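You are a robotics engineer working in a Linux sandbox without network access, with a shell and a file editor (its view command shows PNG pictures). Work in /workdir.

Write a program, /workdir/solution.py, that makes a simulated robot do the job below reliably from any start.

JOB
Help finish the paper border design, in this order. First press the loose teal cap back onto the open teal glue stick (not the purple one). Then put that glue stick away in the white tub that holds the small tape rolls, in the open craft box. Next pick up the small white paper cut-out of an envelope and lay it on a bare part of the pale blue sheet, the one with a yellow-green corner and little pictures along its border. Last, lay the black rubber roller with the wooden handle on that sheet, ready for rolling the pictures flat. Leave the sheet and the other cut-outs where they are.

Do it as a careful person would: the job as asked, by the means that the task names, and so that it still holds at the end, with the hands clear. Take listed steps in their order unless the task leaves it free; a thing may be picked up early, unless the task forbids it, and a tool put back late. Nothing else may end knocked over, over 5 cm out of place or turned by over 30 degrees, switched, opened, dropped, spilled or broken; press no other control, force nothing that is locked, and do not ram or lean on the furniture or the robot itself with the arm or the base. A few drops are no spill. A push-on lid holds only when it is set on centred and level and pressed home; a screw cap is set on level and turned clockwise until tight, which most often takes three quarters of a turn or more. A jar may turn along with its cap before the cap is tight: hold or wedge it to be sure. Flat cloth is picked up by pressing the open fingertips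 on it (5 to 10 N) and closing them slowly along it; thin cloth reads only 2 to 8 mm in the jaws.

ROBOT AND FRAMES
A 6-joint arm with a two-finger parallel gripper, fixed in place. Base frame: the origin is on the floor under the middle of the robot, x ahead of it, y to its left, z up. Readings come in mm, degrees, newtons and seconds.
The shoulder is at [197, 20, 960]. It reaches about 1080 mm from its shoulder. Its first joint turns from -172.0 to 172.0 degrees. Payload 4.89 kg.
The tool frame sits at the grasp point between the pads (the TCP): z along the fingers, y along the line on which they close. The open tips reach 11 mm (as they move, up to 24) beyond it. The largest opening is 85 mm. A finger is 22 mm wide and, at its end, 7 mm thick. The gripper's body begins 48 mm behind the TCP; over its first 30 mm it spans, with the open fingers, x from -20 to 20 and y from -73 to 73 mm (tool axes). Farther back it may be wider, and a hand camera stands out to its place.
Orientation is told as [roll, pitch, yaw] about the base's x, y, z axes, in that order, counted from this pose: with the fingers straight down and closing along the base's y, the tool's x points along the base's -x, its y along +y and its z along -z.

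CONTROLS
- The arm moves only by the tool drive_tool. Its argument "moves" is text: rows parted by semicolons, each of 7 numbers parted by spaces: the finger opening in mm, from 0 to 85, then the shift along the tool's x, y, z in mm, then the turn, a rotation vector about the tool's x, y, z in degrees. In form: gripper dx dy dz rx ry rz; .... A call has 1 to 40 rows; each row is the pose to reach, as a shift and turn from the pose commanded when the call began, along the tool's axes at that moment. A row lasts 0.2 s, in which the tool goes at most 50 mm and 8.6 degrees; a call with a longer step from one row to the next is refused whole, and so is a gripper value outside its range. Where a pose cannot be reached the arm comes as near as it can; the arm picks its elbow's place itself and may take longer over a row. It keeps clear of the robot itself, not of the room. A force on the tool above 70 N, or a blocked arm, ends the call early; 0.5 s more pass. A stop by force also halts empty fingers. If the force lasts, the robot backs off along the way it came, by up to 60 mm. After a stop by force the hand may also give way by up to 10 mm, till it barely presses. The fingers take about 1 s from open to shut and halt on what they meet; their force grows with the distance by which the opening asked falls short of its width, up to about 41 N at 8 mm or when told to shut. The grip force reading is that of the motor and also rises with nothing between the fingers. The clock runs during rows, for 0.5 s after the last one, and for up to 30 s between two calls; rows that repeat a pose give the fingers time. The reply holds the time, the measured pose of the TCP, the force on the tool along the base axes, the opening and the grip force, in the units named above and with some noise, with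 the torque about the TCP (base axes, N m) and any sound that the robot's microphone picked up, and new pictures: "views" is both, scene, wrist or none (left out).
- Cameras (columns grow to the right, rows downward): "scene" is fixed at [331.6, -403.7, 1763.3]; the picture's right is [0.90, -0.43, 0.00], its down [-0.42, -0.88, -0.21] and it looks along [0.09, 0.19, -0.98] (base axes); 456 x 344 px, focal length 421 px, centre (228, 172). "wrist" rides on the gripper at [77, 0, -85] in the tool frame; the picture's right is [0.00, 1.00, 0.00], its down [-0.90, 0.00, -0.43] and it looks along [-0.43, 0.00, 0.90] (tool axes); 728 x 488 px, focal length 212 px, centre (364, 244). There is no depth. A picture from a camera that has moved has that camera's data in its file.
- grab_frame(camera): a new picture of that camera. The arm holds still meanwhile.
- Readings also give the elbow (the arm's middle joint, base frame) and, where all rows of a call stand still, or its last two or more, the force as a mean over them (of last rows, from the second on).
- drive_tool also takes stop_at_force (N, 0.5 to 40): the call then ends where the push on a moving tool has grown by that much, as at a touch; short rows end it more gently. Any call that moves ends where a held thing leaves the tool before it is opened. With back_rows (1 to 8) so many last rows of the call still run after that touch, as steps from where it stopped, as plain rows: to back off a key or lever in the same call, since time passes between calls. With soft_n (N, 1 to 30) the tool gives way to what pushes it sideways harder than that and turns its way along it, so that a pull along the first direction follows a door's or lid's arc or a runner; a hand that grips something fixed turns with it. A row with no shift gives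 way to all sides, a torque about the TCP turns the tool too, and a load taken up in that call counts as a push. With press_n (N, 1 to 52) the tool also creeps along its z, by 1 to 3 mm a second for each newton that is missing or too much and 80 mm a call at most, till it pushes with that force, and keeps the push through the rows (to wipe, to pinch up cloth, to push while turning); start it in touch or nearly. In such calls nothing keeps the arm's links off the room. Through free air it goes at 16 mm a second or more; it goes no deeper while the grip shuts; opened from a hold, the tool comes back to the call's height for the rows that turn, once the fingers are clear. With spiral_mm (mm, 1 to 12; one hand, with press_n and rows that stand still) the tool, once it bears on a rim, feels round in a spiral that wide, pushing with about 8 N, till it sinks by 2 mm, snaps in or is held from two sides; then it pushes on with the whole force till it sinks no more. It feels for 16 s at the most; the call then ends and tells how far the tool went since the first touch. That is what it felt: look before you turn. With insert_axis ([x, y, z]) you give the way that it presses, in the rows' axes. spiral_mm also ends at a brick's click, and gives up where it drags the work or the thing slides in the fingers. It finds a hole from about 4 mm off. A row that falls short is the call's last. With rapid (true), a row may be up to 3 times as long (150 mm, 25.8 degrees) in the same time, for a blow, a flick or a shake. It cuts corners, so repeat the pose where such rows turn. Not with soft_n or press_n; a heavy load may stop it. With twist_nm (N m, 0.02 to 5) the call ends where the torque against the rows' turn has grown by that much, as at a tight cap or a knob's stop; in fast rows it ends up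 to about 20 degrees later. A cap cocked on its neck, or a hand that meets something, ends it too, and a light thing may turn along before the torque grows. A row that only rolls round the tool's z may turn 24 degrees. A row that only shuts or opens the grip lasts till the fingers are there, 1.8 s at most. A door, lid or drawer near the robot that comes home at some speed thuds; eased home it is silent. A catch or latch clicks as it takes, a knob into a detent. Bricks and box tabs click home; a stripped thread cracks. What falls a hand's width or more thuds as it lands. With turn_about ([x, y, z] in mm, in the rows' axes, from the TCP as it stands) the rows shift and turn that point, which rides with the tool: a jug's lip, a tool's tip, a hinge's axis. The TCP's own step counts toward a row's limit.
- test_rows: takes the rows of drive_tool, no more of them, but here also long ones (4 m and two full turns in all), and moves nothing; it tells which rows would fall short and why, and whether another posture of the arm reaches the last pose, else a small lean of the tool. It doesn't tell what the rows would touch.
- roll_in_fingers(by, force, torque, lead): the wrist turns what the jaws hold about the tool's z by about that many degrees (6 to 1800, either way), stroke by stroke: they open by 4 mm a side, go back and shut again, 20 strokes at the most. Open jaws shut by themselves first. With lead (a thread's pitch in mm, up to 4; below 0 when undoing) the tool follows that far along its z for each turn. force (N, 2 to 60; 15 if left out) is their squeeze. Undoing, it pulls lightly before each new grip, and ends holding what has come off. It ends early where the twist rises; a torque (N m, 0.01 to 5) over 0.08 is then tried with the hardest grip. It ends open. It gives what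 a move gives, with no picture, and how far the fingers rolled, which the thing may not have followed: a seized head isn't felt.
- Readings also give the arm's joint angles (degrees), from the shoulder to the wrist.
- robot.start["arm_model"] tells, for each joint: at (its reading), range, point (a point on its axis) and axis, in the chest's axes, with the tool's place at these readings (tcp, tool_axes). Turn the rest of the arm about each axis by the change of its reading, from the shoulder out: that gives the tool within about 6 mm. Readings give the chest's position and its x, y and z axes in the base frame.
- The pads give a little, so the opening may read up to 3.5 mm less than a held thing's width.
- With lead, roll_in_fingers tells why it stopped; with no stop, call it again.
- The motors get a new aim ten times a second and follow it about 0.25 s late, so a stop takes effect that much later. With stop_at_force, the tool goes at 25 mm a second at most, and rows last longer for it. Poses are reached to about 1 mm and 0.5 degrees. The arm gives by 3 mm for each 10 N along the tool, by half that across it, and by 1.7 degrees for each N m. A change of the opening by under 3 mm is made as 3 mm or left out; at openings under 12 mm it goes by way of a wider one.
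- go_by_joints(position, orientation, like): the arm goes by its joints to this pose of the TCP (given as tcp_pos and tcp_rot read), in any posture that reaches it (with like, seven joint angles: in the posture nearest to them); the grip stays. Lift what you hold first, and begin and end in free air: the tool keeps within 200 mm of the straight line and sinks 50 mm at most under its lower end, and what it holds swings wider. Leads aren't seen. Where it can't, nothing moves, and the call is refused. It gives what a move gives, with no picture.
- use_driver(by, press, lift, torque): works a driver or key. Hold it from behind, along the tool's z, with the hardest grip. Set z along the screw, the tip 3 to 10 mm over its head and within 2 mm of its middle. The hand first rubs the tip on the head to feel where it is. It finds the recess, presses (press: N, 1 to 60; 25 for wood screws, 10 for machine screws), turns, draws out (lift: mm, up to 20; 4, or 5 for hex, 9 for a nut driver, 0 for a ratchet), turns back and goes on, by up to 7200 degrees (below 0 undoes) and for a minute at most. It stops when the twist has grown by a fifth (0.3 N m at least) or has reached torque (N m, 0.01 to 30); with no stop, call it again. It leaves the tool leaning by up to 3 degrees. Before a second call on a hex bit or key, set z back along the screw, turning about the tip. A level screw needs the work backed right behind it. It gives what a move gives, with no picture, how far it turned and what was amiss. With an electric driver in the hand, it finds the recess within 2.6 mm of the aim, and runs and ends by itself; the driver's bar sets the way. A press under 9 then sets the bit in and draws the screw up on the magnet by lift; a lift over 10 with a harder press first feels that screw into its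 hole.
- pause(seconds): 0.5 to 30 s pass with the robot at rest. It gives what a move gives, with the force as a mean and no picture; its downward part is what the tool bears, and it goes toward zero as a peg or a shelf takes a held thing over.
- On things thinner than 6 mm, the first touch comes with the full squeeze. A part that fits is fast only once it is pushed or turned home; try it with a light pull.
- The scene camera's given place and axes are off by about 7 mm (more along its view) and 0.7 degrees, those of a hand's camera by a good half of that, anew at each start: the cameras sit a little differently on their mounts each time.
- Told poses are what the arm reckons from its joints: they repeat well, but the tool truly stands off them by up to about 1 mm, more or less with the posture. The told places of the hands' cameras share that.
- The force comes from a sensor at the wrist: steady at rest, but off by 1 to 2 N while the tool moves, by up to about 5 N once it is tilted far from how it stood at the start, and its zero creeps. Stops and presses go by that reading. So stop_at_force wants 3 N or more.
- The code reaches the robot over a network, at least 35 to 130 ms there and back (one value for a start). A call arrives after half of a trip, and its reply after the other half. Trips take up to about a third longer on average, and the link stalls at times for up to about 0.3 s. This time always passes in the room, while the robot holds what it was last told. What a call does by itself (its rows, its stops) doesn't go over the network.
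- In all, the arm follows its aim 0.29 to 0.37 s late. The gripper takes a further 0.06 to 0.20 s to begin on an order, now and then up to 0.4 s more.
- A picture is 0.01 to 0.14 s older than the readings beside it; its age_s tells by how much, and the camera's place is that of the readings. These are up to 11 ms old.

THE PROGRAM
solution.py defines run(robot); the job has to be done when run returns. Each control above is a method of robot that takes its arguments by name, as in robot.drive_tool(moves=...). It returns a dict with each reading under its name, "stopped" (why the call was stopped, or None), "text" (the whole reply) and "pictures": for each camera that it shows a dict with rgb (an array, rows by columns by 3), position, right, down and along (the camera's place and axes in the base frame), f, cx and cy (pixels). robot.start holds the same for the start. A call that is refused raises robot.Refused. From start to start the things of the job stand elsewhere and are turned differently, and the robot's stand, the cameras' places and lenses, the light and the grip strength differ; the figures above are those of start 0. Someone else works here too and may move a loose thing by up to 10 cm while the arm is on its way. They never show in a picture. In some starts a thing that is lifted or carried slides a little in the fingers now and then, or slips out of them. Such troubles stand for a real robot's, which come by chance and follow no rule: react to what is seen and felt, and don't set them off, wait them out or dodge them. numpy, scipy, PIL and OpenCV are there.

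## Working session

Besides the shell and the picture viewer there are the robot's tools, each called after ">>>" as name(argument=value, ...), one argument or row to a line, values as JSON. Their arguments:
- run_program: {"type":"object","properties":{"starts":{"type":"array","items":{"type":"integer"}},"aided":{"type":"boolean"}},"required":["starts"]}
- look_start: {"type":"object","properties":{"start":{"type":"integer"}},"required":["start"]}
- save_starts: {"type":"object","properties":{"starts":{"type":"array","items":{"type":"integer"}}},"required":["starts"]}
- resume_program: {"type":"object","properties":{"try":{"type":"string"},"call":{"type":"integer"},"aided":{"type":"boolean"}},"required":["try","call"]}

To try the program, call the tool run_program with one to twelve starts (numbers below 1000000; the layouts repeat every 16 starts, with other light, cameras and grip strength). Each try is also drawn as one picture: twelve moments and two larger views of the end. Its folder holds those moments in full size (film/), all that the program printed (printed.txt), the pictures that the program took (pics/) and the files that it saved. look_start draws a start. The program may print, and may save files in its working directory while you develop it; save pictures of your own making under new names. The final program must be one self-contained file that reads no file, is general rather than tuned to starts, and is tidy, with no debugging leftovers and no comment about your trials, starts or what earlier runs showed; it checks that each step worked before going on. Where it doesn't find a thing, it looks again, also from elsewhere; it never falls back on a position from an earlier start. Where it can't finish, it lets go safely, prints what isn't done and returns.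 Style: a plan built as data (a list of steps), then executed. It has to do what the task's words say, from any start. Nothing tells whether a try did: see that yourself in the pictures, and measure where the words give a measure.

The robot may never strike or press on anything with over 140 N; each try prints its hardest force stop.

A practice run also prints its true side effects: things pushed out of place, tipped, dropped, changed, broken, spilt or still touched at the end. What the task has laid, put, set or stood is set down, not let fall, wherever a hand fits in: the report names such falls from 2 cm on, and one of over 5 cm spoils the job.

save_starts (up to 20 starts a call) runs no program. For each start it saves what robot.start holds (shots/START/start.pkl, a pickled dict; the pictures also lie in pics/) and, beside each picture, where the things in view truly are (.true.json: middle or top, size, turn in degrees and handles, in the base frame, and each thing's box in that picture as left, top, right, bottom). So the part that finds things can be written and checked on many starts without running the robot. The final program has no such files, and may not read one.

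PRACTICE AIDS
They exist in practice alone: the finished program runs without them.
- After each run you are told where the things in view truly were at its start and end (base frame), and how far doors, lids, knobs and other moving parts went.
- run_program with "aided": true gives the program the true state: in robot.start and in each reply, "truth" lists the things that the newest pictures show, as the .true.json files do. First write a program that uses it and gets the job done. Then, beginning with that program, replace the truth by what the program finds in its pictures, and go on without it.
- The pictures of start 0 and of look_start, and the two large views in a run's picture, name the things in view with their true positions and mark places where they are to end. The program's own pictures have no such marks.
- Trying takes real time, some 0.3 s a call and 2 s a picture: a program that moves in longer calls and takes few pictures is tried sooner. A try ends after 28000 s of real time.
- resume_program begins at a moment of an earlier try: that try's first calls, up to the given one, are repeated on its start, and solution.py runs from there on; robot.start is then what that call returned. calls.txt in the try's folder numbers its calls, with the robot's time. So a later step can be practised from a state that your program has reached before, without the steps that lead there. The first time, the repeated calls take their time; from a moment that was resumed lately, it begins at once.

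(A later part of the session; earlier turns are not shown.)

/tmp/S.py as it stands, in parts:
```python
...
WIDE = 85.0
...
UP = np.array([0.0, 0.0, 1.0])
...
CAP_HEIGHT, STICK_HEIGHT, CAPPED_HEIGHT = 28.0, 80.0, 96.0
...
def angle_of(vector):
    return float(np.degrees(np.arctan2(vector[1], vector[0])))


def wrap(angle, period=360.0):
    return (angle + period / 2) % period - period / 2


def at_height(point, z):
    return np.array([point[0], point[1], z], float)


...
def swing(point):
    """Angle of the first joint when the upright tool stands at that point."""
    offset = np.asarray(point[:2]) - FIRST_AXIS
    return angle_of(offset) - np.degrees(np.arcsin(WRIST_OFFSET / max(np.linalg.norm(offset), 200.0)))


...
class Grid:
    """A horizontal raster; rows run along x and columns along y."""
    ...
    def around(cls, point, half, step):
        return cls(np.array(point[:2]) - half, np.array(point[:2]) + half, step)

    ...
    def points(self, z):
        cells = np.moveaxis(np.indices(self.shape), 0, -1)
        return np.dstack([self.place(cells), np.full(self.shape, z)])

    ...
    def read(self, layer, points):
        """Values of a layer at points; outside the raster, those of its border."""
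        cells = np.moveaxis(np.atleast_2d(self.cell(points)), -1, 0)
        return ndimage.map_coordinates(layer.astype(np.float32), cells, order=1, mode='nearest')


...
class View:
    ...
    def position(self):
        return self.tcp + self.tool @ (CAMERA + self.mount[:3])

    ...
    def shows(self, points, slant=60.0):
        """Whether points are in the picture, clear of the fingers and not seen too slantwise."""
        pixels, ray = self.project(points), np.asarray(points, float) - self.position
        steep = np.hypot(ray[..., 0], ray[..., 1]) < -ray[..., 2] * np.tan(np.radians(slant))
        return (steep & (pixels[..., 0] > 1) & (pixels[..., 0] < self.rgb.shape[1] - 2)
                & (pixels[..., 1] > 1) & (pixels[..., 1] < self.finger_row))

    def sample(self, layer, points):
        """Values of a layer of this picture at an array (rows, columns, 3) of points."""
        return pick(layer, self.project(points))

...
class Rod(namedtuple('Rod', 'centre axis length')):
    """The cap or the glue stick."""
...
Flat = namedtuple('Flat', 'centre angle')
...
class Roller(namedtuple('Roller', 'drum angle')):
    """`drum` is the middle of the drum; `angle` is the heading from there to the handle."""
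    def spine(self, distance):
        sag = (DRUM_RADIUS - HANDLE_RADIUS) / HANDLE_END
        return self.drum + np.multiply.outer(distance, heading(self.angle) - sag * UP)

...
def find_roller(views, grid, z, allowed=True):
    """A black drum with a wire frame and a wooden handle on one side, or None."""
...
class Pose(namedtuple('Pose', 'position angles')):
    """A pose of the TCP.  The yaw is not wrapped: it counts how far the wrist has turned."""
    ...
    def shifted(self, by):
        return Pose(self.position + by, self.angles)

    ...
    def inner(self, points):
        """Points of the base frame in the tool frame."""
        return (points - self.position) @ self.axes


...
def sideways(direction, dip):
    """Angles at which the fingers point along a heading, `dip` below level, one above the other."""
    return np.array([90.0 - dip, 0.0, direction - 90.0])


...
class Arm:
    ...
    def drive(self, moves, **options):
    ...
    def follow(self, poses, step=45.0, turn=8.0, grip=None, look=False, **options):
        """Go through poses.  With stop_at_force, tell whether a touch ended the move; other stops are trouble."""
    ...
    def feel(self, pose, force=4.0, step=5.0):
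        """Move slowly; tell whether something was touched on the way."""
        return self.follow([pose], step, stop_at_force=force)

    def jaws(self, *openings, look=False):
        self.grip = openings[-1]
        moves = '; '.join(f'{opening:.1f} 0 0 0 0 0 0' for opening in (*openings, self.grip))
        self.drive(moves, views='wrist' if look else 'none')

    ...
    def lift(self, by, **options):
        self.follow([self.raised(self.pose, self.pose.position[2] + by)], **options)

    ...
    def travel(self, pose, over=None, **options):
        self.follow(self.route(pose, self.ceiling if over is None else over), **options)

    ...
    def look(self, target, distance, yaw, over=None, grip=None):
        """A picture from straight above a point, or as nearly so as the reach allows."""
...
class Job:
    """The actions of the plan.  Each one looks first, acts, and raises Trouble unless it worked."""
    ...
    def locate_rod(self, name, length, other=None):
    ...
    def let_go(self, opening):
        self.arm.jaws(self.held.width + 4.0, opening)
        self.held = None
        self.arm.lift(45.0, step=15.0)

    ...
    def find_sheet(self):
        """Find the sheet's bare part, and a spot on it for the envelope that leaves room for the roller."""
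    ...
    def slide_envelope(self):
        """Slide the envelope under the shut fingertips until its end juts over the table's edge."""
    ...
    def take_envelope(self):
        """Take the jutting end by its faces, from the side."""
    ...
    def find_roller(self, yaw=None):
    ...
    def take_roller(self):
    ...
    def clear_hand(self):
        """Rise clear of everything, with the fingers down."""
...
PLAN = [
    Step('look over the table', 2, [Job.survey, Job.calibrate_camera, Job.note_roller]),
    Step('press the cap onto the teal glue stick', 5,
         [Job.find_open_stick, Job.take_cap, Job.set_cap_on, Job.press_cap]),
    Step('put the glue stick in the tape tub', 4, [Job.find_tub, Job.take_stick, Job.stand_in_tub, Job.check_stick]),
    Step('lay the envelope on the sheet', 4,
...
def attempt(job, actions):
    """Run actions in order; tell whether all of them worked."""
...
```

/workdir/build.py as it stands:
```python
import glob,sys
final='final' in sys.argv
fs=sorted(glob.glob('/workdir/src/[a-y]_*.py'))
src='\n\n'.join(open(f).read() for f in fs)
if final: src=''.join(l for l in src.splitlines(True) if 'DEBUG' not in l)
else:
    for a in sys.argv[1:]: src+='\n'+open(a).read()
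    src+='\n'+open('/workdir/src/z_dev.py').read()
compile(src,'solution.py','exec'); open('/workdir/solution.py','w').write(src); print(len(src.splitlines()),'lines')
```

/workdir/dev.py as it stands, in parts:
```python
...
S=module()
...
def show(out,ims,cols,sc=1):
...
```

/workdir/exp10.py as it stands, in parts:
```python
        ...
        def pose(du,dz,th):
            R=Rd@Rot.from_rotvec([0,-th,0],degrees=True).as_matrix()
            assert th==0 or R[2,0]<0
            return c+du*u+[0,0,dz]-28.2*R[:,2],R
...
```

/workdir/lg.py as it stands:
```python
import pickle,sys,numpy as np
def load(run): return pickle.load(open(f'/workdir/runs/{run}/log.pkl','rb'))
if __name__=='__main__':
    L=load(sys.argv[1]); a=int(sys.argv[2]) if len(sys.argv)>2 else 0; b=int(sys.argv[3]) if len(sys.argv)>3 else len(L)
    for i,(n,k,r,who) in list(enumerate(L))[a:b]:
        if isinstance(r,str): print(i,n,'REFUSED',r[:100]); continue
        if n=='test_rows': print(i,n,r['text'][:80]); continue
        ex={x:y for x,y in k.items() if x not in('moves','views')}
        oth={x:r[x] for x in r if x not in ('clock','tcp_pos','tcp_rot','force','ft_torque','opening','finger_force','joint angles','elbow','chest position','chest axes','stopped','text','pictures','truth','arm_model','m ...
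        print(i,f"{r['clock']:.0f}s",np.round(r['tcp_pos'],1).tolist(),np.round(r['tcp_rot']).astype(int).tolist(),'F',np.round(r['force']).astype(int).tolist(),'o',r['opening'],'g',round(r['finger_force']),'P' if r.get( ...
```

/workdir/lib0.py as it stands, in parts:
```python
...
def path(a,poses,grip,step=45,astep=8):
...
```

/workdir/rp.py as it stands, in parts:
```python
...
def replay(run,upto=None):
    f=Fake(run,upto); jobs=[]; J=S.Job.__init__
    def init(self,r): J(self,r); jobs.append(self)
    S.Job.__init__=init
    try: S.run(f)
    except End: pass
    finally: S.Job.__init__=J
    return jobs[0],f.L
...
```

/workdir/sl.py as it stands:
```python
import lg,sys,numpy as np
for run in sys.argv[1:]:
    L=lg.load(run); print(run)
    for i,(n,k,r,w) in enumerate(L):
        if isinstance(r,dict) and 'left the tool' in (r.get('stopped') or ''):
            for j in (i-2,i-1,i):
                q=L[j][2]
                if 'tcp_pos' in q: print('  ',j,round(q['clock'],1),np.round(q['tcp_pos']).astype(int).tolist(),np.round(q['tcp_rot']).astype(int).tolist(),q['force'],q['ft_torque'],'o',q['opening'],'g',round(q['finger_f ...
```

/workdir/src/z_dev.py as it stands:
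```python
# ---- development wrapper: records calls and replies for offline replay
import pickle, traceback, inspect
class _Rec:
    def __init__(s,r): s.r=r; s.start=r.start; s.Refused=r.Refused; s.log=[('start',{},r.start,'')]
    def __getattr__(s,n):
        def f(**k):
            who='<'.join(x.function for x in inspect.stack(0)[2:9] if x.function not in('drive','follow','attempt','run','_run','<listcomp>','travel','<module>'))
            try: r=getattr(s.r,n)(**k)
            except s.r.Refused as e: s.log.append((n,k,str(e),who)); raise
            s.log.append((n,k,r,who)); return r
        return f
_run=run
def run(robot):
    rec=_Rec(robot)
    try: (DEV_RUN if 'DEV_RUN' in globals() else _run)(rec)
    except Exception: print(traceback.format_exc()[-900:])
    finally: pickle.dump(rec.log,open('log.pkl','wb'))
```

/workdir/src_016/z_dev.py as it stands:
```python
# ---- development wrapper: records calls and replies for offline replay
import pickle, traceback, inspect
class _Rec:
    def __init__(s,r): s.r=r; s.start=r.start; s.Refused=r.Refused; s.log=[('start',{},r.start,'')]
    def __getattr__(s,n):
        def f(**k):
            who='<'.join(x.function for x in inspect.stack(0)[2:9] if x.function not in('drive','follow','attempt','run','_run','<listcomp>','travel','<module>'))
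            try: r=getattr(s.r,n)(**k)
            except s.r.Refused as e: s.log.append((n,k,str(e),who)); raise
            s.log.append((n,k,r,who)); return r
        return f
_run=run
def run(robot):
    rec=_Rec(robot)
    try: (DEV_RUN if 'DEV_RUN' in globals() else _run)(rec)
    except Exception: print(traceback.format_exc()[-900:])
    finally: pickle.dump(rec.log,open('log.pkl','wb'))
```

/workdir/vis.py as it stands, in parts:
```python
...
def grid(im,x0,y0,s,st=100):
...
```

```bash
cd /workdir; python3 sl.py $(ls -d runs/017* runs/016* | xargs -n1 basename) 2>&1 | head -80; cat runs/017*6/printed.txt
```

```text
016_start0
016_start2
017_start1
017_start2
017_start3
017_start4
017_start5
   27 94.6 [436, -355, 879] [0, -1, 43] [-0.1, -0.2, -0.2] [0.01, 0.01, -0.02] o 25.3 g 26   lift<set_cap_on
   28 96.5 [491, -303, 897] [0, 0, 43] [0.0, 0.1, 0.4] [-0.03, 0.0, 0.0] o 25.3 g 25   look<see_neck<set_cap_
   29 98.2 [545, -336, 814] [0, 0, 43] [0.0, 0.3, 0.2] [-0.06, 0.01, -0.01] o 9.9 g 0 stopped in row 6:  thud, thud set_down<regrip_cap<se
017_start6
   79 233.1 [614, -584, 808] [0, 0, -78] [0.0, -0.3, -1.7] [0.02, 0.01, 0.0] o 20.7 g 36   lift<lay_roller
   80 237.7 [590, -154, 916] [0, 0, 38] [-0.4, -0.2, -1.7] [0.04, -0.04, 0.0] o 20.7 g 36   lay_roller
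   81 240.6 [579, 74, 822] [0, 0, 100] [0.1, 0.2, 0.3] [-0.01, 0.03, 0.0] o 0.0 g 20 stopped in row 13:  lay_roller
   99 297.3 [579, 75, 808] [0, 0, 101] [-0.3, 0.1, -1.7] [0.01, -0.01, -0.01] o 20.7 g 36   lift<lay_roller
   100 300.2 [581, 75, 822] [0, 0, 100] [-0.2, 0.1, -1.5] [0.0, 0.0, 0.01] o 20.7 g 36   lay_roller
   101 303.0 [581, 74, 797] [0, 0, 100] [-0.5, -0.3, 2.6] [0.02, -0.04, 0.01] o 0.0 g 26 stopped in row 11:  feel<lay_roller
   100 300.2 [581, 75, 822] [0, 0, 100] [-0.2, 0.1, -1.5] [0.0, 0.0, 0.01] o 20.7 g 36   lay_roller
   101 303.0 [581, 74, 797] [0, 0, 100] [-0.5, -0.3, 2.6] [0.02, -0.04, 0.01] o 0.0 g 26 stopped in row 11:  feel<lay_roller
   102 304.1 [581, 74, 857] [0, 0, 100] [-0.6, 0.0, -0.6] [0.0, -0.05, 0.0] o 0.0 g 29 stopped in row 3:   clear_hand<_run_code
   107 322.4 [582, 70, 777] [0, 0, 99] [-0.4, -0.2, -0.1] [0.03, 0.0, 0.01] o 20.7 g 36   jaws<take_roller<_run_
   108 324.1 [582, 71, 808] [0, 0, 99] [-0.8, 0.2, -1.7] [0.0, -0.08, -0.02] o 20.7 g 36   lift<lay_roller
   109 326.1 [581, 74, 864] [0, 0, 100] [-0.6, -0.1, -0.1] [0.01, -0.07, 0.02] o 0.0 g 29 stopped in row 7:  thud lay_roller
017_start7
   40 131.4 [486, -403, 835] [0, 0, -99] [0.0, 0.2, 0.1] [-0.03, 0.0, 0.02] o 50.4 g 0   feel<take_standing<tak
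   41 133.4 [486, -404, 835] [0, 0, -99] [-0.1, 0.6, 0.3] [-0.06, -0.03, 0.0] o 25.2 g 37   jaws<take_standing<tak
   42 135.1 [486, -404, 900] [0, 0, -99] [-0.4, 0.0, 0.3] [0.02, -0.05, -0.01] o 10.4 g 0 stopped in row 6:   stand_in_tub<_run_code
   85 261.3 [543, -624, 778] [0, 0, 57] [0.2, 0.3, 0.5] [-0.07, -0.05, 0.03] o 20.8 g 37   jaws<take_roller<_run_
   86 263.1 [544, -624, 808] [0, 0, 57] [-0.1, 0.3, -1.1] [0.0, -0.05, -0.01] o 20.8 g 37   lift<lay_roller
   87 269.4 [529, 84, 846] [0, 0, 100] [-0.1, -0.3, -0.1] [0.06, -0.02, 0.01] o 0.0 g 26 stopped in row 28:  lay_roller
017_start8
Done: look over the table.
Done: press the cap onto the teal glue stick.
   slide [-9.   -8.25]
Done: put the glue stick in the tape tub.
Done: lay the envelope on the sheet.
Trouble: a move ended early: stopped in row 13: the held thing left the tool; the commanded pose is now the measured one.
Trouble: a move ended early: stopped in row 11: the held thing left the tool; the commanded pose is now the measured one.
Trouble: a move ended early: stopped in row 3: the held thing left the tool; the commanded pose is now the measured one.
Trouble: a move ended early: stopped in row 7: the held thing left the tool; the commanded pose is now the measured one.
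Trouble: the roller is nowhere to be seen.
Not done: lay the roller on the sheet.
```

```bash
cd /workdir; cat > t_ortho.py <<'E'
from rp import *
job,L=replay('017_start1',12)
ch=job.chart; g=S.Grid((380,-800),(1000,300),1.0)
P=g.points(job.z)
ims=[]
st=np.array([np.where(v.shows(P)[...,None],v.sample(v.rgb,P),np.nan) for v in job.views],np.float32)
im=np.nan_to_num(np.nanmedian(st,0)).astype(np.uint8)
o=im.copy()
cl=ch.grid.read(ch.clutter,P)>.5; ta=ch.grid.read(ch.tall,P)>.5
o[cl]=(o[cl]*.5+[0,100,0]).astype(np.uint8); o[ta]=[255,0,0]
show('v/a.png',[im,o],1,0.9)
E
python3 t_ortho.py 2>&1 | tail -3; python3 -c "
import json;t=json.load(open('/workdir/shots/0/pics/000_scene.true.json')) if __import__('os').path.exists('/workdir/shots/0/pics/000_scene.true.json') else None
print(t and str(t)[:3000])"; ls shots | head -30; ls shots/0 shots/0/* | head
```

```text
/workdir/t_ortho.py:7: RuntimeWarning: All-NaN slice encountered
  im=np.nan_to_num(np.nanmedian(st,0)).astype(np.uint8)
{'time_s': 0.0, 'things': [{'name': 'glue stick', 'centre': [485.0, -355.0, 796.0], 'size': [25.0, 25.0, 68.0], 'yaw': -90.0, 'tilt': 0, 'foot_top_z': [762.0, 830.0], 'box': [269, 211, 282, 225]}, {'name': 'tape tub', 'centre': [483.0, -97.0, 777.0], 'size': [123.0, 73.0, 46.0], 'yaw': -86.0, 'tilt': 0, 'foot_top_z': [754.0, 800.0], 'box': [201, 95, 251, 153]}, {'name': 'envelope cut-out', 'centre': [715.0, -304.0, 750.0], 'corners': [[735.0, -281.0, 750.0], [702.0, -277.0, 750.0], [695.0, -328.0, 751.0], [728.0, -333.0, 751.0]], 'top_z': 751.0, 'own_corners': [[702.0, -277.0, 750.0], [695.0, -328.0, 751.0], [728.0, -333.0, 751.0], [735.0, -281.0, 750.0]], 'lies_open': 1.0, 'box': [337, 150, 357, 173]}, {'name': 'border sheet', 'centre': [563.0, 106.0, 750.0], 'corners': [[680.0, -26.0, 750.0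], [662.0, 252.0, 750.0], [446.0, 238.0, 750.0], [464.0, -41.0, 750.0]], 'top_z': 750.0, 'own_corners': [[446.0, 238.0, 750.0], [464.0, -41.0, 750.0], [680.0, -26.0, 750.0], [662.0, 252.0, 750.0]], 'lies_open': 1.0, 'box': [159, 0, 282, 112]}, {'name': 'rubber roller', 'centre': [485.0, -561.0, 762.0], 'size': [146.0, 72.0, 23.0], 'yaw': -152.0, 'tilt': 1, 'foot_top_z': [750.0, 775.0], 'box': [284, 272, 337, 339]}, {'name': 'glue stick cap', 'centre': [462.0, -405.0, 832.0], 'size': [26.0, 26.0, 28.0], 'yaw': -90.0, 'tilt': 0, 'foot_top_z': [818.0, 846.0], 'box': [272, 235, 285, 248]}, {'name': 'glue stick', 'centre': [462.0, -405.0, 796.0], 'size': [25.0, 25.0, 68.0], 'yaw': -90.0, 'tilt': 0, 'foot_top_z': [762.0, 830.0]}, {'name': 'roller drum', 'centre': [426.0, -592.0, 766.0], 'moves': 'turns', 'axis': [0.46, -0.89, 0.0], 'pivot': [426.0, -592.0, 766.0], 'now': 2.9, 'shut_open': [0.0, 360.0], 'box': [283, 312, 315, 341]}, {'name': 'glue stick paste', 'centre': [485.0, -355.0, 797.0], 'moves': 'slides', 'axis': [0.0, 0.0, 1.0], 'now': -0.0, 'shut_open': [0.0, 48.0], 'box': [273, 212, 282, 221]}, {'name': 'glue stick wheel', 'centre': [485.0, -355.0, 756.0], 'handles': [[485.0, -355.0, 756.0]], 'moves': 'turns', 'axis': [0.0, 0.0, 1.0], 'pivot': [485.0, -355.0, 750.0], 'now': -0.0, 'shut_open': [0.0, 2880.0]}]}
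0
1
10
11
12
13
14
15
2
3
4
5
6
7
8
9
shots/0/start.pkl

shots/0:
pics
start.pkl

shots/0/pics:
000_scene.json
000_scene.png
000_scene.true.json
```

View /workdir/v/a.png

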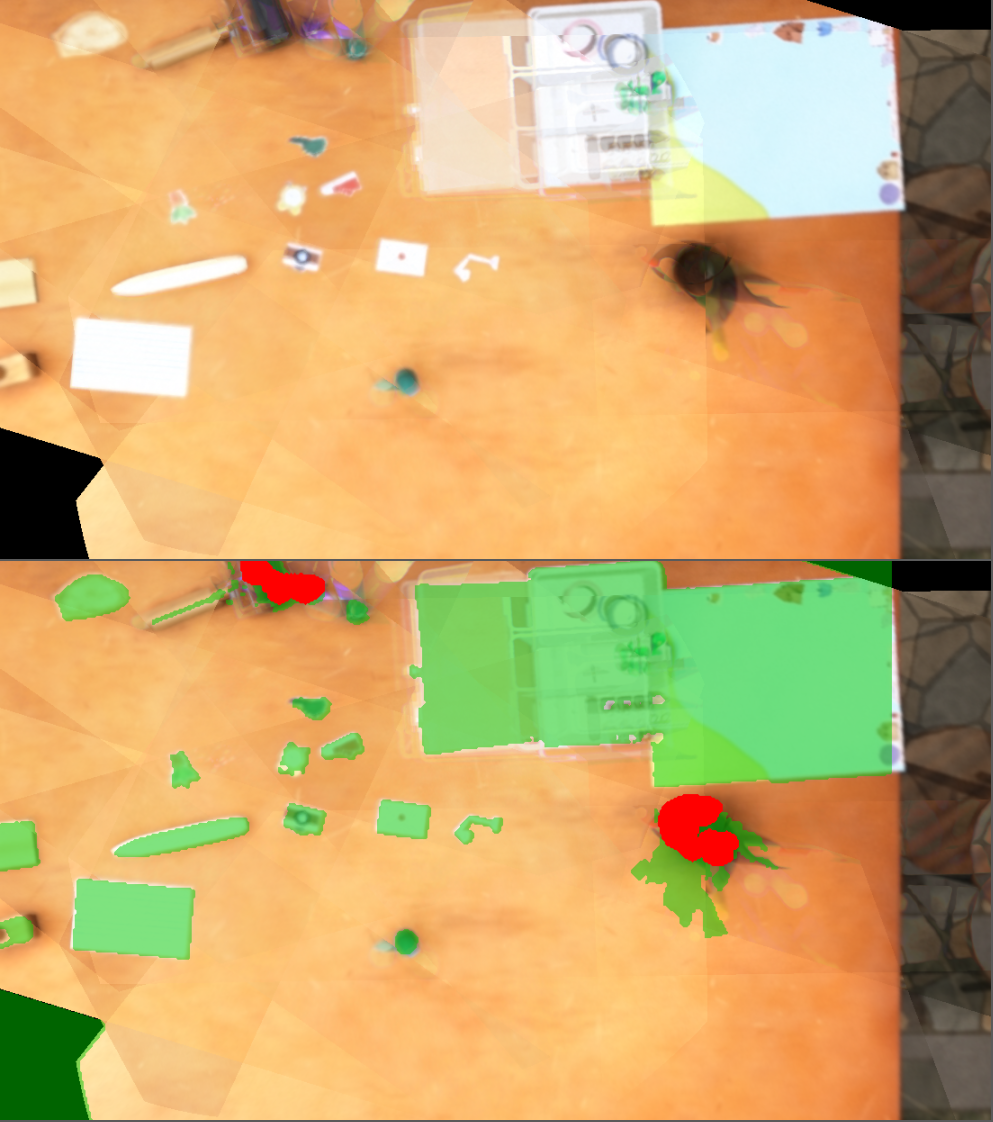

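```bash
cd /workdir
cat > dev_stress.py <<'E'
DEBUG=False
def TR(arm,name,near=None):
    t=arm.reply.get('truth') or []; t=t['things'] if isinstance(t,dict) else t
    t=[x for x in t if x['name']==name]
    if near is not None: t.sort(key=lambda x:np.linalg.norm(np.array(x['centre'])-near))
    return t[0] if t else None
def DEV_RUN(robot):
    job=Job(robot); arm=job.arm
    attempt(job,PLAN[0].actions); z=job.z
    cap=job.locate_rod('cap',CAP_HEIGHT)
    A=at_height(cap.centre,z)+[-60,60,0]; B=A+[0,130,0]
    def shuttle(name,take,n,up):
        held=False; last=None; k=0
        while k<n:
            try:
                if not held:
                    take(); held=True; z0=arm.pose.position[2]; t0=arm.reply['clock']
                    arm.lift(up,step=10.,look=True); last=None
                else:
                    k+=1; P=(A,B)[k%2]
                    arm.follow([Pose(at_height(P,z0+up),arm.pose.angles)],step=25.,look=True)
                t=TR(arm,name,arm.pose.position)
                s=np.append(arm.pose.inner(np.array(t['centre'])),[t.get('tilt',0)])
                if last is None or np.abs(s-last).max()>1.6: print(' ',name,k,round(arm.reply['clock']-t0,1),s.round(0),arm.opening); last=s
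            except Trouble as e:
                k+=1
                print(' ',name,k,round(arm.reply['clock']-t0,1),str(e)[:70]); held=False; job.held=None
                arm.drive('%.1f 0 0 0 0 0 0; 50 0 0 0 0 0 0; 50 0 0 0 0 0 0'%arm.grip,views='wrist'); arm.grip=50.
                print('     now',TR(arm,name,arm.pose.position), arm.pose.position.round())
                arm.lift(100.,look=True)
                t=TR(arm,name,arm.pose.position)
                if name!='rubber roller':
                    if t['tilt']>10: return
                    job.places['cap']=Rod(np.array(t['centre']),UP,CAP_HEIGHT)
        if held:
            arm.follow([Pose(at_height(A+[60,-60 if name!='rubber roller' else -160,0],z0+up),arm.pose.angles)],step=25.)
            arm.feel(Pose(at_height(arm.pose.position,z0-5),arm.pose.angles),3.,3.); job.let_go(44.)
    job.places['glue stick']=None
    shuttle('glue stick cap',job.take_cap,30,8.)
    job.find_sheet(); job.places['envelope']=Flat(job.sheet.spot,0)
    def tr():
        if job.roller_goal: job.places['roller']=Roller(np.array(TR(arm,'roller drum')['centre']),job.places['roller'].angle)
        job.take_roller()
        if arm.pose.position[1]<A[1]-200: arm.lift(70.); arm.follow([Pose(at_height(A,arm.pose.position[2]),arm.pose.angles*[0,0,1])],step=35.); arm.follow([arm.pose.shifted(-68*UP)],step=20.)
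    A=A+[-20,0,0]; B=B+[-20,-50,0]
    shuttle('rubber roller',tr,30,10.)
E
python3 build.py dev_stress.py
```

```text
1781 lines
```

>>> run_program(
  starts=[6],
  aided=true,
)

```text
start 6: the program ran to its end; ended at 172 s after 61 calls; force stops 0; side effects: brayer was dropped, not set down; rubber roller was let fall 5 cm into its place; picture: runs/018_start6/film.png
truly, at the start (base frame, mm): glue stick middle [535.0, -405.0, 796.0], turned -90.0 degrees; tape tub middle [533.0, -147.0, 777.0], turned -86.0 degrees; envelope cut-out middle [765.0, -354.0, 750.0], its own corners [[752.0, -327.0, 750.0], [745.0, -378.0, 751.0], [778.0, -383.0, 751.0], [785.0, -331.0, 750.0]], 100% lying open; border sheet middle [613.0, 56.0, 750.0], its own corners [[496.0, 188.0, 750.0], [514.0, -91.0, 750.0], [730.0, -76.0, 750.0], [712.0, 202.0, 750.0]], 100% lying open; rubber roller middle [615.0, -590.0, 762.0], turned 102.0 degrees; permanent marker cap middle [780.0, -26.0, 877.0], turned -90.0 degrees; paint marker cap middle [764.0, -15.0, 864.0], turned -56.0 degrees; box latch middle [583.0, -63.0, 779.0], turned to 128.0 degrees (shut 0.0, open 128.0); ballpoint pen cap middle [794.0, -63.0, 876.0], turned -53.0 degrees; whiteboard marker cap middle [780.0, -9.0, 871.0], turned -152.0 degrees; highlighter cap middle [764.0, -35.0, 848.0], turned 59.0 degrees; gel pen cap middle [808.0, -53.0, 882.0], turned -8.0 degrees; button middle [581.0, -93.0, 765.0], turned 160.0 degrees; paper tape roll middle [541.0, -109.0, 765.0], turned -90.0 degrees; felt pen cap middle [819.0, -16.0, 894.0], turned 89.0 degrees; felt pen cap middle [808.0, 1.0, 886.0], turned 139.0 degrees
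truly, at the end (base frame, mm): glue stick middle [535.0, -405.0, 796.0], turned -90.0 degrees; tape tub middle [533.0, -147.0, 777.0], turned -86.0 degrees; envelope cut-out middle [765.0, -354.0, 750.0], its own corners [[752.0, -327.0, 750.0], [745.0, -378.0, 751.0], [778.0, -383.0, 751.0], [785.0, -331.0, 750.0]], 100% lying open; border sheet middle [613.0, 56.0, 750.0], its own corners [[496.0, 188.0, 750.0], [514.0, -91.0, 750.0], [730.0, -76.0, 750.0], [712.0, 202.0, 750.0]], 100% lying open; rubber roller middle [611.0, -555.0, 762.0], turned 107.0 degrees; roller drum middle [590.0, -491.0, 766.0], turned to 266.2 degrees (shut 0.0, open 360.0); plant cut-out middle [711.0, -600.0, 750.0], its own corners [[690.0, -601.0, 750.0], [694.0, -612.0, 750.0], [727.0, -608.0, 751.0], [719.0, -583.0, 750.0]], 100% lying open; cap cut-out middle [641.0, -456.0, 750.0], its own corners [[632.0, -439.0, 750.0], [634.0, -479.0, 751.0], [654.0, -452.0, 750.0], [648.0, -441.0, 750.0]], 100% lying open; glue stick cap middle [512.0, -455.0, 832.0], turned -90.0 degrees; clock cut-out middle [699.0, -477.0, 750.0], its own corners [[688.0, -460.0, 750.0], [681.0, -481.0, 751.0], [709.0, -492.0, 751.0], [715.0, -467.0, 750.0]], 100% lying open; glue stick middle [512.0, -455.0, 796.0], turned -90.0 degrees; glue stick wheel middle [512.0, -455.0, 756.0], turned to -0.0 degrees (shut 0.0, open 2880.0); paper burnisher middle [785.0, -600.0, 753.0], turned -78.0 degrees; glue stick paste middle [535.0, -405.0, 797.0], slid to -0.0 (shut 0.0, open 48.0); shoe cut-out middle [685.0, -421.0, 750.0], its own corners [[670.0, -408.0, 750.0], [687.0, -445.0, 751.0], [697.0, -411.0, 750.0], [689.0, -399.0, 750.0]], 100% lying open; camera cut-out middle [766.0, -465.0, 750.0], its own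 corners [[758.0, -443.0, 750.0], [749.0, -480.0, 751.0], [771.0, -486.0, 751.0], [780.0, -449.0, 750.0]], 100% lying open
truly, parts that move: box latch turns from 0 (shut) to 128 (open) degrees: 128 at the start, 128 to 128 on the way, 128 at the end; box lid turns from 0 (shut) to 188 (open) degrees: 188 at the start, 188 to 188 on the way, 188 at the end; roller drum turns from 0 (shut) to 360 (open) degrees: 2.9 at the start, 2.9 to 266.2 on the way, 266.2 at the end; glue stick paste slides from 0 (shut) to 48 (open) mm: -0 at the start, -0 to -0 on the way, -0 at the end; glue stick wheel turns from 0 (shut) to 2880 (open) degrees: -0 at the start, -0 to -0 on the way, -0 at the end; glue stick wheel turns from 0 (shut) to 2880 (open) degrees: -0 at the start, -0 to -0 on the way, -0 at the end; glue stick wheel turns from 0 (shut) to 2880 (open) degrees: -0 at the start, -0 to -0 on the way, -0 at the end
  glue stick cap 0 1.4 [-1.  1. 19.  0.] 25.5
  glue stick cap 8 20.5 [-1. -0. 26.  0.] 25.2
  glue stick cap 11 27.6 [-0.  0. 23.  0.] 25.2
e "solution.py", line 924, in follow
    raise Trouble(f'a move ended early: {stop or "out of reach"}')
<run_path>.Trouble: a move ended early: stopped in row 3: the held thing left the tool; the commanded pose is now the measured one

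During handling of the above exception, another exception occurred:

Traceback (most recent call last):
  File "solution.py", line 1779, in run
    try: (DEV_RUN if 'DEV_RUN' in globals() else _run)(rec)
         ~~~~~~~~~~~~~~~~~~~~~~~~~~~~~~~~~~~~~~~~~~~~~^^^^^
  File "solution.py", line 1763, in DEV_RUN
    shuttle('rubber roller',tr,30,10.)
    ~~~~~~~^^^^^^^^^^^^^^^^^^^^^^^^^^^
  File "solution.py", line 1744, in shuttle
    print(' ',name,k,round(arm.reply['clock']-t0,1),str(e)[:70]); held=False; job.held=None
                                              ^^
UnboundLocalError: cannot access local variable 't0' where it is not associated with a value
```

```bash
cd /workdir; python3 lg.py 018_start6 54 62; python3 lg.py 018_start6 24 31; tail -8 runs/018_start6/calls.txt | cut -c1-400; python3 - <<'E'
import lg
L=lg.load('018_start6')
for i in (58,59,60,61):
    if i<len(L): print(i,L[i][1],'\n',L[i][2].get('text')[:500] if isinstance(L[i][2],dict) else '')
E
```

```text
54 151s [900.1, -350.3, 786.4] [0, 0, -22] F [0, 0, 0] o 44.5 g 0     jaws<let_go<shuttle<DEV_RUN<_run_code
55 152s [892.8, -347.3, 831.3] [0, 0, -22] F [0, 0, -1] o 44.5 g 0     lift<let_go<shuttle<DEV_RUN
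56 158s [662.8, -605.8, 945.7] [0, 0, -44] F [-1, 0, 0] o 84.8 g 0 P    look<close_look<locate<find_roller<take_
57 162s [622.5, -628.9, 880.4] [0, 0, -79] F [0, 0, 0] o 84.8 g 0 P    look<close_look<locate<find_roller<take_
58 166s [613.3, -584.0, 821.4] [0, 0, -79] F [0, 0, 0] o 38.1 g 0 P    take_roller<tr<shuttle<DEV_RUN
59 169s [613.0, -583.2, 777.7] [0, 0, -79] F [-1, 0, 1] o 38.1 g 0   {'stop_at_force': 4.0}  feel<take_roller<tr<shuttle<DEV_RUN
60 170s [613.0, -583.1, 777.8] [0, 0, -79] F [-1, 1, 1] o 20.7 g 35 P    jaws<take_roller<tr<shuttle<DEV_RUN
61 172s [612.9, -583.0, 848.2] [0, 0, -79] F [0, 0, -1] o 0.0 g 20  stopped in row 3: the held thing left the tool; th   lift<tr<shuttle<DEV_RUN
24 82s [840.6, -160.4, 790.7] [0, 0, -22] F [0, 0, -1] o 25.5 g 36 P    shuttle<DEV_RUN<_run_code<_run_module_as
25 84s [839.4, -290.5, 790.9] [0, 0, -22] F [0, 0, -1] o 25.5 g 36 P    shuttle<DEV_RUN<_run_code<_run_module_as
26 87s [840.1, -159.8, 789.9] [0, 0, -22] F [0, 0, -1] o 25.5 g 36 P    shuttle<DEV_RUN<_run_code<_run_module_as
27 89s [839.0, -290.5, 791.1] [0, 0, -22] F [0, 0, -1] o 25.5 g 36 P    shuttle<DEV_RUN<_run_code<_run_module_as
28 92s [840.9, -160.3, 790.9] [0, 0, -22] F [-1, 0, -1] o 25.5 g 35 P    shuttle<DEV_RUN<_run_code<_run_module_as
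29 94s [839.4, -289.8, 790.1] [0, 0, -22] F [0, 0, -1] o 25.2 g 36 P    shuttle<DEV_RUN<_run_code<_run_module_as
30 96s [840.4, -160.1, 791.3] [0, 0, -22] F [-1, 0, -1] o 25.2 g 36 P    shuttle<DEV_RUN<_run_code<_run_module_as
54 150.6 s drive_tool
55 152.3 s drive_tool
56 158.3 s drive_tool
57 161.9 s drive_tool
58 165.9 s drive_tool
59 168.6 s drive_tool
60 170.3 s drive_tool
61 171.6 s drive_tool
58 {'moves': '38.00 0.00 0.00 0.00 0.00 0.00 0.00; 38.00 23.32 -0.25 0.34 -0.05 -0.05 -0.02; 38.00 46.64 -0.51 0.68 -0.10 -0.10 -0.04; 38.00 46.59 -0.46 29.32 -0.10 -0.10 -0.04; 38.00 46.54 -0.41 57.95 -0.10 -0.10 -0.04; 38.00 46.54 -0.41 57.95 -0.10 -0.10 -0.04; 38.00 46.54 -0.41 57.95 -0.10 -0.10 -0.04', 'views': 'wrist'} 
 clock: 165.9
tcp_pos: [613.3, -584.0, 821.4]
tcp_rot: [0.0, 0.0, -79.0]
force: [-0.4, 0.2, 0.0]
mean force: [-0.35, -0.07, -0.45]
ft_torque: [-0.01, -0.03, 0.0]
opening: 38.1
finger_force: 0.0
joint angles: [-56.1, 52.0, 0.0, 61.8, 113.8, 90.0, 22.8]
elbow: [252.0, -273.9, 1221.9]
joints allow a turn about the tool's z of: [150.0, -190.0]
chest position: [-0.2, -0.0, 960.1]
chest axes: [[1.0, 0.0, 0.0], [0.0, 1.0, 0.0], [0.0, 0.0, 1.0]]
59 {'moves': '38.00 0.09 -0.01 4.87 0.00 0.00 -0.00; 38.00 0.18 -0.01 9.75 0.00 0.00 -0.01; 38.00 0.27 -0.02 14.62 0.00 0.00 -0.01; 38.00 0.36 -0.02 19.50 0.00 0.00 -0.02; 38.00 0.45 -0.03 24.37 0.00 0.00 -0.02; 38.00 0.54 -0.03 29.25 0.00 0.00 -0.03; 38.00 0.63 -0.04 34.12 0.00 0.00 -0.03; 38.00 0.72 -0.04 38.99 0.00 0.00 -0.04; 38.00 0.81 -0.05 43.87 0.00 0.00 -0.04; 38.00 0.81 -0.05 43.87 0.00 0.00 -0.04', 'views': 'none', 'stop_at_force': 4.0} 
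 clock: 168.6
tcp_pos: [613.0, -583.2, 777.7]
tcp_rot: [0.0, 0.0, -79.0]
force: [-0.8, 0.0, 0.6]
ft_torque: [0.0, -0.09, 0.01]
opening: 38.1
finger_force: 0.1
joint angles: [-56.1, 54.8, 0.0, 63.4, 118.2, 90.0, 22.8]
elbow: [259.1, -283.9, 1205.0]
joints allow a turn about the tool's z of: [150.0, -190.0]
chest position: [-0.2, -0.0, 960.1]
chest axes: [[1.0, 0.0, 0.0], [0.0, 1.0, 0.0], [0.0, 0.0, 1.0]]
60 {'moves': '26.0 0 0 0 0 0 0; 0.0 0 0 0 0 0 0; 0.0 0 0 0 0 0 0', 'views': 'wrist'} 
 clock: 170.3
tcp_pos: [613.0, -583.1, 777.8]
tcp_rot: [0.0, 0.0, -79.0]
force: [-0.8, 0.6, 0.9]
mean force: [-0.42, 0.02, 0.44]
ft_torque: [-0.07, -0.03, 0.0]
opening: 20.7
finger_force: 35.2
joint angles: [-56.1, 54.8, 0.0, 63.5, 118.2, 90.0, 22.8]
elbow: [259.1, -283.9, 1205.0]
joints allow a turn about the tool's z of: [150.0, -190.0]
chest position: [-0.2, -0.0, 960.1]
chest axes: [[1.0, 0.0, 0.0], [0.0, 1.0, 0.0], [0.0, 0.0, 1.0]]
61 {'moves': '0.00 0.00 0.00 -35.00 0.00 0.00 0.00; 0.00 0.00 0.00 -70.00 0.00 0.00 0.00; 0.00 0.00 0.00 -70.00 0.00 0.00 0.00', 'views': 'none'} 
 clock: 171.6
tcp_pos: [612.9, -583.0, 848.2]
tcp_rot: [0.1, -0.2, -79.0]
force: [-0.5, -0.5, -0.7]
ft_torque: [0.08, -0.04, -0.01]
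opening: 0.0
finger_force: 20.5
joint angles: [-56.1, 50.1, 0.0, 61.2, 111.5, 90.0, 22.8]
elbow: [248.0, -267.0, 1232.0]
joints allow a turn about the tool's z of: [150.0, -190.0]
chest position: [-0.2, -0.0, 960.1]
chest axes: [[1.0, 0.0, 0.0], [0.0, 1.0, 0.0], [0.0, 0.0, 1.0]]
stopped in row 3: the held thing left the tool; the commanded pose is now the measured on
```

```bash
cd /workdir; cat > dev_stress.py <<'E'
DEBUG=False
def TR(arm,name,near=None):
    t=arm.reply.get('truth') or []; t=t['things'] if isinstance(t,dict) else t
    t=[x for x in t if x['name']==name]
    if near is not None: t.sort(key=lambda x:np.linalg.norm(np.array(x['centre'])-near))
    return t[0] if t else None
def DEV_RUN(robot):
    job=Job(robot); arm=job.arm
    attempt(job,PLAN[0].actions); z=job.z
    cap=job.locate_rod('cap',CAP_HEIGHT)
    A=at_height(cap.centre,z)+[-120,-40,0]; B=A+[-80,-120,0]
    P0=job.places['roller'].drum
    def take(mode,near):
        arm.look(at_height(near,z),260.,arm.pose.angles[2],grip=WIDE)
        d=np.array(TR(arm,'roller drum')['centre']); r=TR(arm,'rubber roller')
        ro=Roller(at_height(d,z+16),angle_of(np.array(r['centre'])-d))
        ro=find_roller([arm.view],Grid.around(d,60.,2.),z) or ro
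        p=ro.spine(59. if mode=='a' else 20.); yaw=swing(p)+wrap(ro.angle-swing(p),180.)
        g=Pose(at_height(p,z+3+(24 if mode=='a' else 16.)),np.array([0,0,yaw]))
        arm.travel(g.shifted(40*UP),z+100,grip=38. if mode=='a' else 85.)
        if arm.feel(g): print('met')
        arm.jaws(*((26.,0.) if mode=='a' else (75.,55.)),look=True)
    for mode,n,up in (('a',12,12.),('b',12,12.),('a',6,40.),('b',6,40.)):
        held=False; k=0; print(mode,up)
        while k<n:
            try:
                if not held:
                    take(mode,P0); held=True; z0=arm.pose.position[2]; t0=arm.reply['clock']; last=None
                    arm.lift(up,step=10.,look=True)
                else:
                    k+=1; P=(A,B)[k%2]
                    arm.follow([Pose(at_height(P,z0+up),arm.pose.angles)],step=25.,look=True)
                t=TR(arm,'rubber roller',arm.pose.position)
                s=np.append(arm.pose.inner(np.array(t['centre'])),[t.get('tilt',0)])
                if last is None or np.abs(s-last).max()>1.6: print(' ',k,round(arm.reply['clock']-t0,1),s.round(0),arm.opening); last=s
            except Trouble as e:
                k+=1
                print(' ',k,round(arm.reply['clock']-t0,1),str(e)[20:60],arm.opening); held=False
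                arm.jaws(38. if mode=='a' else 85.); P0=arm.pose.position
                arm.lift(100.)
        if held:
            arm.feel(Pose(at_height(arm.pose.position,z0),arm.pose.angles),8.,3.); arm.jaws(38. if mode=='a' else 85.); P0=arm.pose.position; arm.lift(100.)
E
python3 build.py dev_stress.py
```

```text
1777 lines
```

>>> run_program(
  starts=[6],
  aided=true,
)

```text
start 6: the program ran to its end; ended at 239 s after 95 calls; force stops 0; side effects: none; picture: runs/019_start6/film.png
truly, at the start (base frame, mm): glue stick middle [535.0, -405.0, 796.0], turned -90.0 degrees; tape tub middle [533.0, -147.0, 777.0], turned -86.0 degrees; envelope cut-out middle [765.0, -354.0, 750.0], its own corners [[752.0, -327.0, 750.0], [745.0, -378.0, 751.0], [778.0, -383.0, 751.0], [785.0, -331.0, 750.0]], 100% lying open; border sheet middle [613.0, 56.0, 750.0], its own corners [[496.0, 188.0, 750.0], [514.0, -91.0, 750.0], [730.0, -76.0, 750.0], [712.0, 202.0, 750.0]], 100% lying open; rubber roller middle [615.0, -590.0, 762.0], turned 102.0 degrees; permanent marker cap middle [780.0, -26.0, 877.0], turned -90.0 degrees; paint marker cap middle [764.0, -15.0, 864.0], turned -56.0 degrees; box latch middle [583.0, -63.0, 779.0], turned to 128.0 degrees (shut 0.0, open 128.0); ballpoint pen cap middle [794.0, -63.0, 876.0], turned -53.0 degrees; whiteboard marker cap middle [780.0, -9.0, 871.0], turned -152.0 degrees; highlighter cap middle [764.0, -35.0, 848.0], turned 59.0 degrees; gel pen cap middle [808.0, -53.0, 882.0], turned -8.0 degrees; button middle [581.0, -93.0, 765.0], turned 160.0 degrees; paper tape roll middle [541.0, -109.0, 765.0], turned -90.0 degrees; felt pen cap middle [819.0, -16.0, 894.0], turned 89.0 degrees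; felt pen cap middle [808.0, 1.0, 886.0], turned 139.0 degrees
truly, at the end (base frame, mm): glue stick middle [535.0, -405.0, 796.0], turned -90.0 degrees; tape tub middle [533.0, -147.0, 777.0], turned -86.0 degrees; envelope cut-out middle [780.0, -349.0, 751.0], its own corners [[760.0, -326.0, 752.0], [767.0, -377.0, 750.0], [801.0, -373.0, 750.0], [794.0, -321.0, 752.0]], 100% lying open; border sheet middle [613.0, 56.0, 750.0], its own corners [[496.0, 188.0, 750.0], [514.0, -91.0, 750.0], [730.0, -76.0, 750.0], [712.0, 202.0, 750.0]], 100% lying open; rubber roller middle [788.0, -435.0, 762.0], turned 100.0 degrees; roller drum middle [777.0, -369.0, 766.0], turned to 375.5 degrees (shut 0.0, open 360.0); camera cut-out middle [766.0, -465.0, 750.0], its own corners [[758.0, -443.0, 750.0], [749.0, -480.0, 751.0], [771.0, -486.0, 751.0], [780.0, -449.0, 750.0]], 100% lying open; clock cut-out middle [709.0, -474.0, 750.0], its own corners [[694.0, -461.0, 750.0], [693.0, -484.0, 751.0], [723.0, -486.0, 751.0], [722.0, -461.0, 750.0]], 100% lying open; glue stick cap middle [900.0, -350.0, 764.0], turned -90.0 degrees; lamp cut-out middle [774.0, -274.0, 750.0], its own corners [[764.0, -247.0, 750.0], [761.0, -279.0, 750.0], [792.0, -286.0, 750.0], [779.0, -250.0, 750.0]], 100% lying open; shoe cut-out middle [672.0, -451.0, 750.0], its own corners [[652.0, -454.0, 750.0], [685.0, -431.0, 750.0], [677.0, -465.0, 751.0], [664.0, -471.0, 750.0]], 100% lying open; cap cut-out middle [641.0, -456.0, 750.0], its own corners [[632.0, -439.0, 750.0], [634.0, -479.0, 751.0], [654.0, -452.0, 750.0], [648.0, -441.0, 750.0]], 100% lying open; paper burnisher middle [799.0, -587.0, 753.0], turned -99.0 degrees; box lid middle [598.0, -278.0, 769.0], turned to 188.0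 degrees (shut 0.0, open 188.0); plant cut-out middle [707.0, -603.0, 750.0], its own corners [[687.0, -596.0, 750.0], [687.0, -608.0, 750.0], [719.0, -618.0, 751.0], [722.0, -591.0, 750.0]], 100% lying open; glue stick paste middle [535.0, -405.0, 797.0], slid to -0.0 (shut 0.0, open 48.0)
truly, parts that move: box latch turns from 0 (shut) to 128 (open) degrees: 128 at the start, 128 to 128 on the way, 128 at the end; box lid turns from 0 (shut) to 188 (open) degrees: 188 at the start, 188 to 188 on the way, 188 at the end; roller drum turns from 0 (shut) to 360 (open) degrees: 2.9 at the start, -6.9 to 375.6 on the way, 375.5 at the end; glue stick paste slides from 0 (shut) to 48 (open) mm: -0 at the start, -0 to -0 on the way, -0 at the end; glue stick wheel turns from 0 (shut) to 2880 (open) degrees: -0 at the start, -0 to -0 on the way, -0 at the end; glue stick wheel turns from 0 (shut) to 2880 (open) degrees: -0 at the start, -0 to -0 on the way, -0 at the end; glue stick wheel turns from 0 (shut) to 2880 (open) degrees: -0 at the start, -0 to -0 on the way, -0 at the end
a 12.0
  0 1.5 [-6.  1. 15.  1.] 20.7
  8 20.1 [-6.  1. 15.  7.] 20.7
b 12.0
  0 1.5 [-46.   0.   7.   1.] 71.7
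  1 4.3 [-41.   1.  21.   1.] 72.0
  9 20.7 something 72.0
  9 1.5 [-45.  -0.   6.   1.] 71.7
a 40.0
  0 1.9 [-6.  1. 14.  1.] 20.7
  5 13.4 [-6.  0. 15.  6.] 20.7
b 40.0
  0 2.0 [-47.  -0.   7.   1.] 71.7
  3 6.2 stopped in row 5: the held thing left th 55.2
  3 2.0 [-46.   1.   7.   1.] 72.0
```

```bash
cd /workdir; cat > dev_stress.py <<'E'
DEBUG=False
def TR(arm,name,near=None):
    t=arm.reply.get('truth') or []; t=t['things'] if isinstance(t,dict) else t
    t=[x for x in t if x['name']==name]
    if near is not None: t.sort(key=lambda x:np.linalg.norm(np.array(x['centre'])-near))
    return t[0] if t else None
def DEV_RUN(robot):
    job=Job(robot); arm=job.arm
    attempt(job,PLAN[0].actions); z=job.z
    job.find_sheet(); job.slide_envelope(); job.take_envelope()
    t0=arm.reply['clock']
    steep=Pose(arm.pose.position+130*UP,sideways(arm.pose.angles[2]+90.,38.))
    arm.follow([steep],step=35.)
    A=steep.position+[300,60,0]; B=A+[60,60,-60]; last=None
    for k in range(50):
        try:
            arm.follow([Pose((A,B)[k%2],steep.angles)],step=30.,look=True)
            t=TR(arm,'envelope cut-out'); s=arm.pose.inner(np.array(t['own_corners'])).ravel()
            if last is None or np.abs(s-last).max()>2: print(' ',k,round(arm.reply['clock']-t0,1),s.round(0),arm.opening); last=s
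            if arm.opening<.5: break
        except Trouble as e:
            print(k,round(arm.reply['clock']-t0,1),e); break
    arm.jaws(20.); arm.follow([arm.pose.shifted(60*UP)]); job.held=None; job.clear_hand(); arm.look(at_height(A,z),250.,0.); print(TR(arm,'envelope cut-out'))
E
python3 build.py dev_stress.py
```

```text
1758 lines
```

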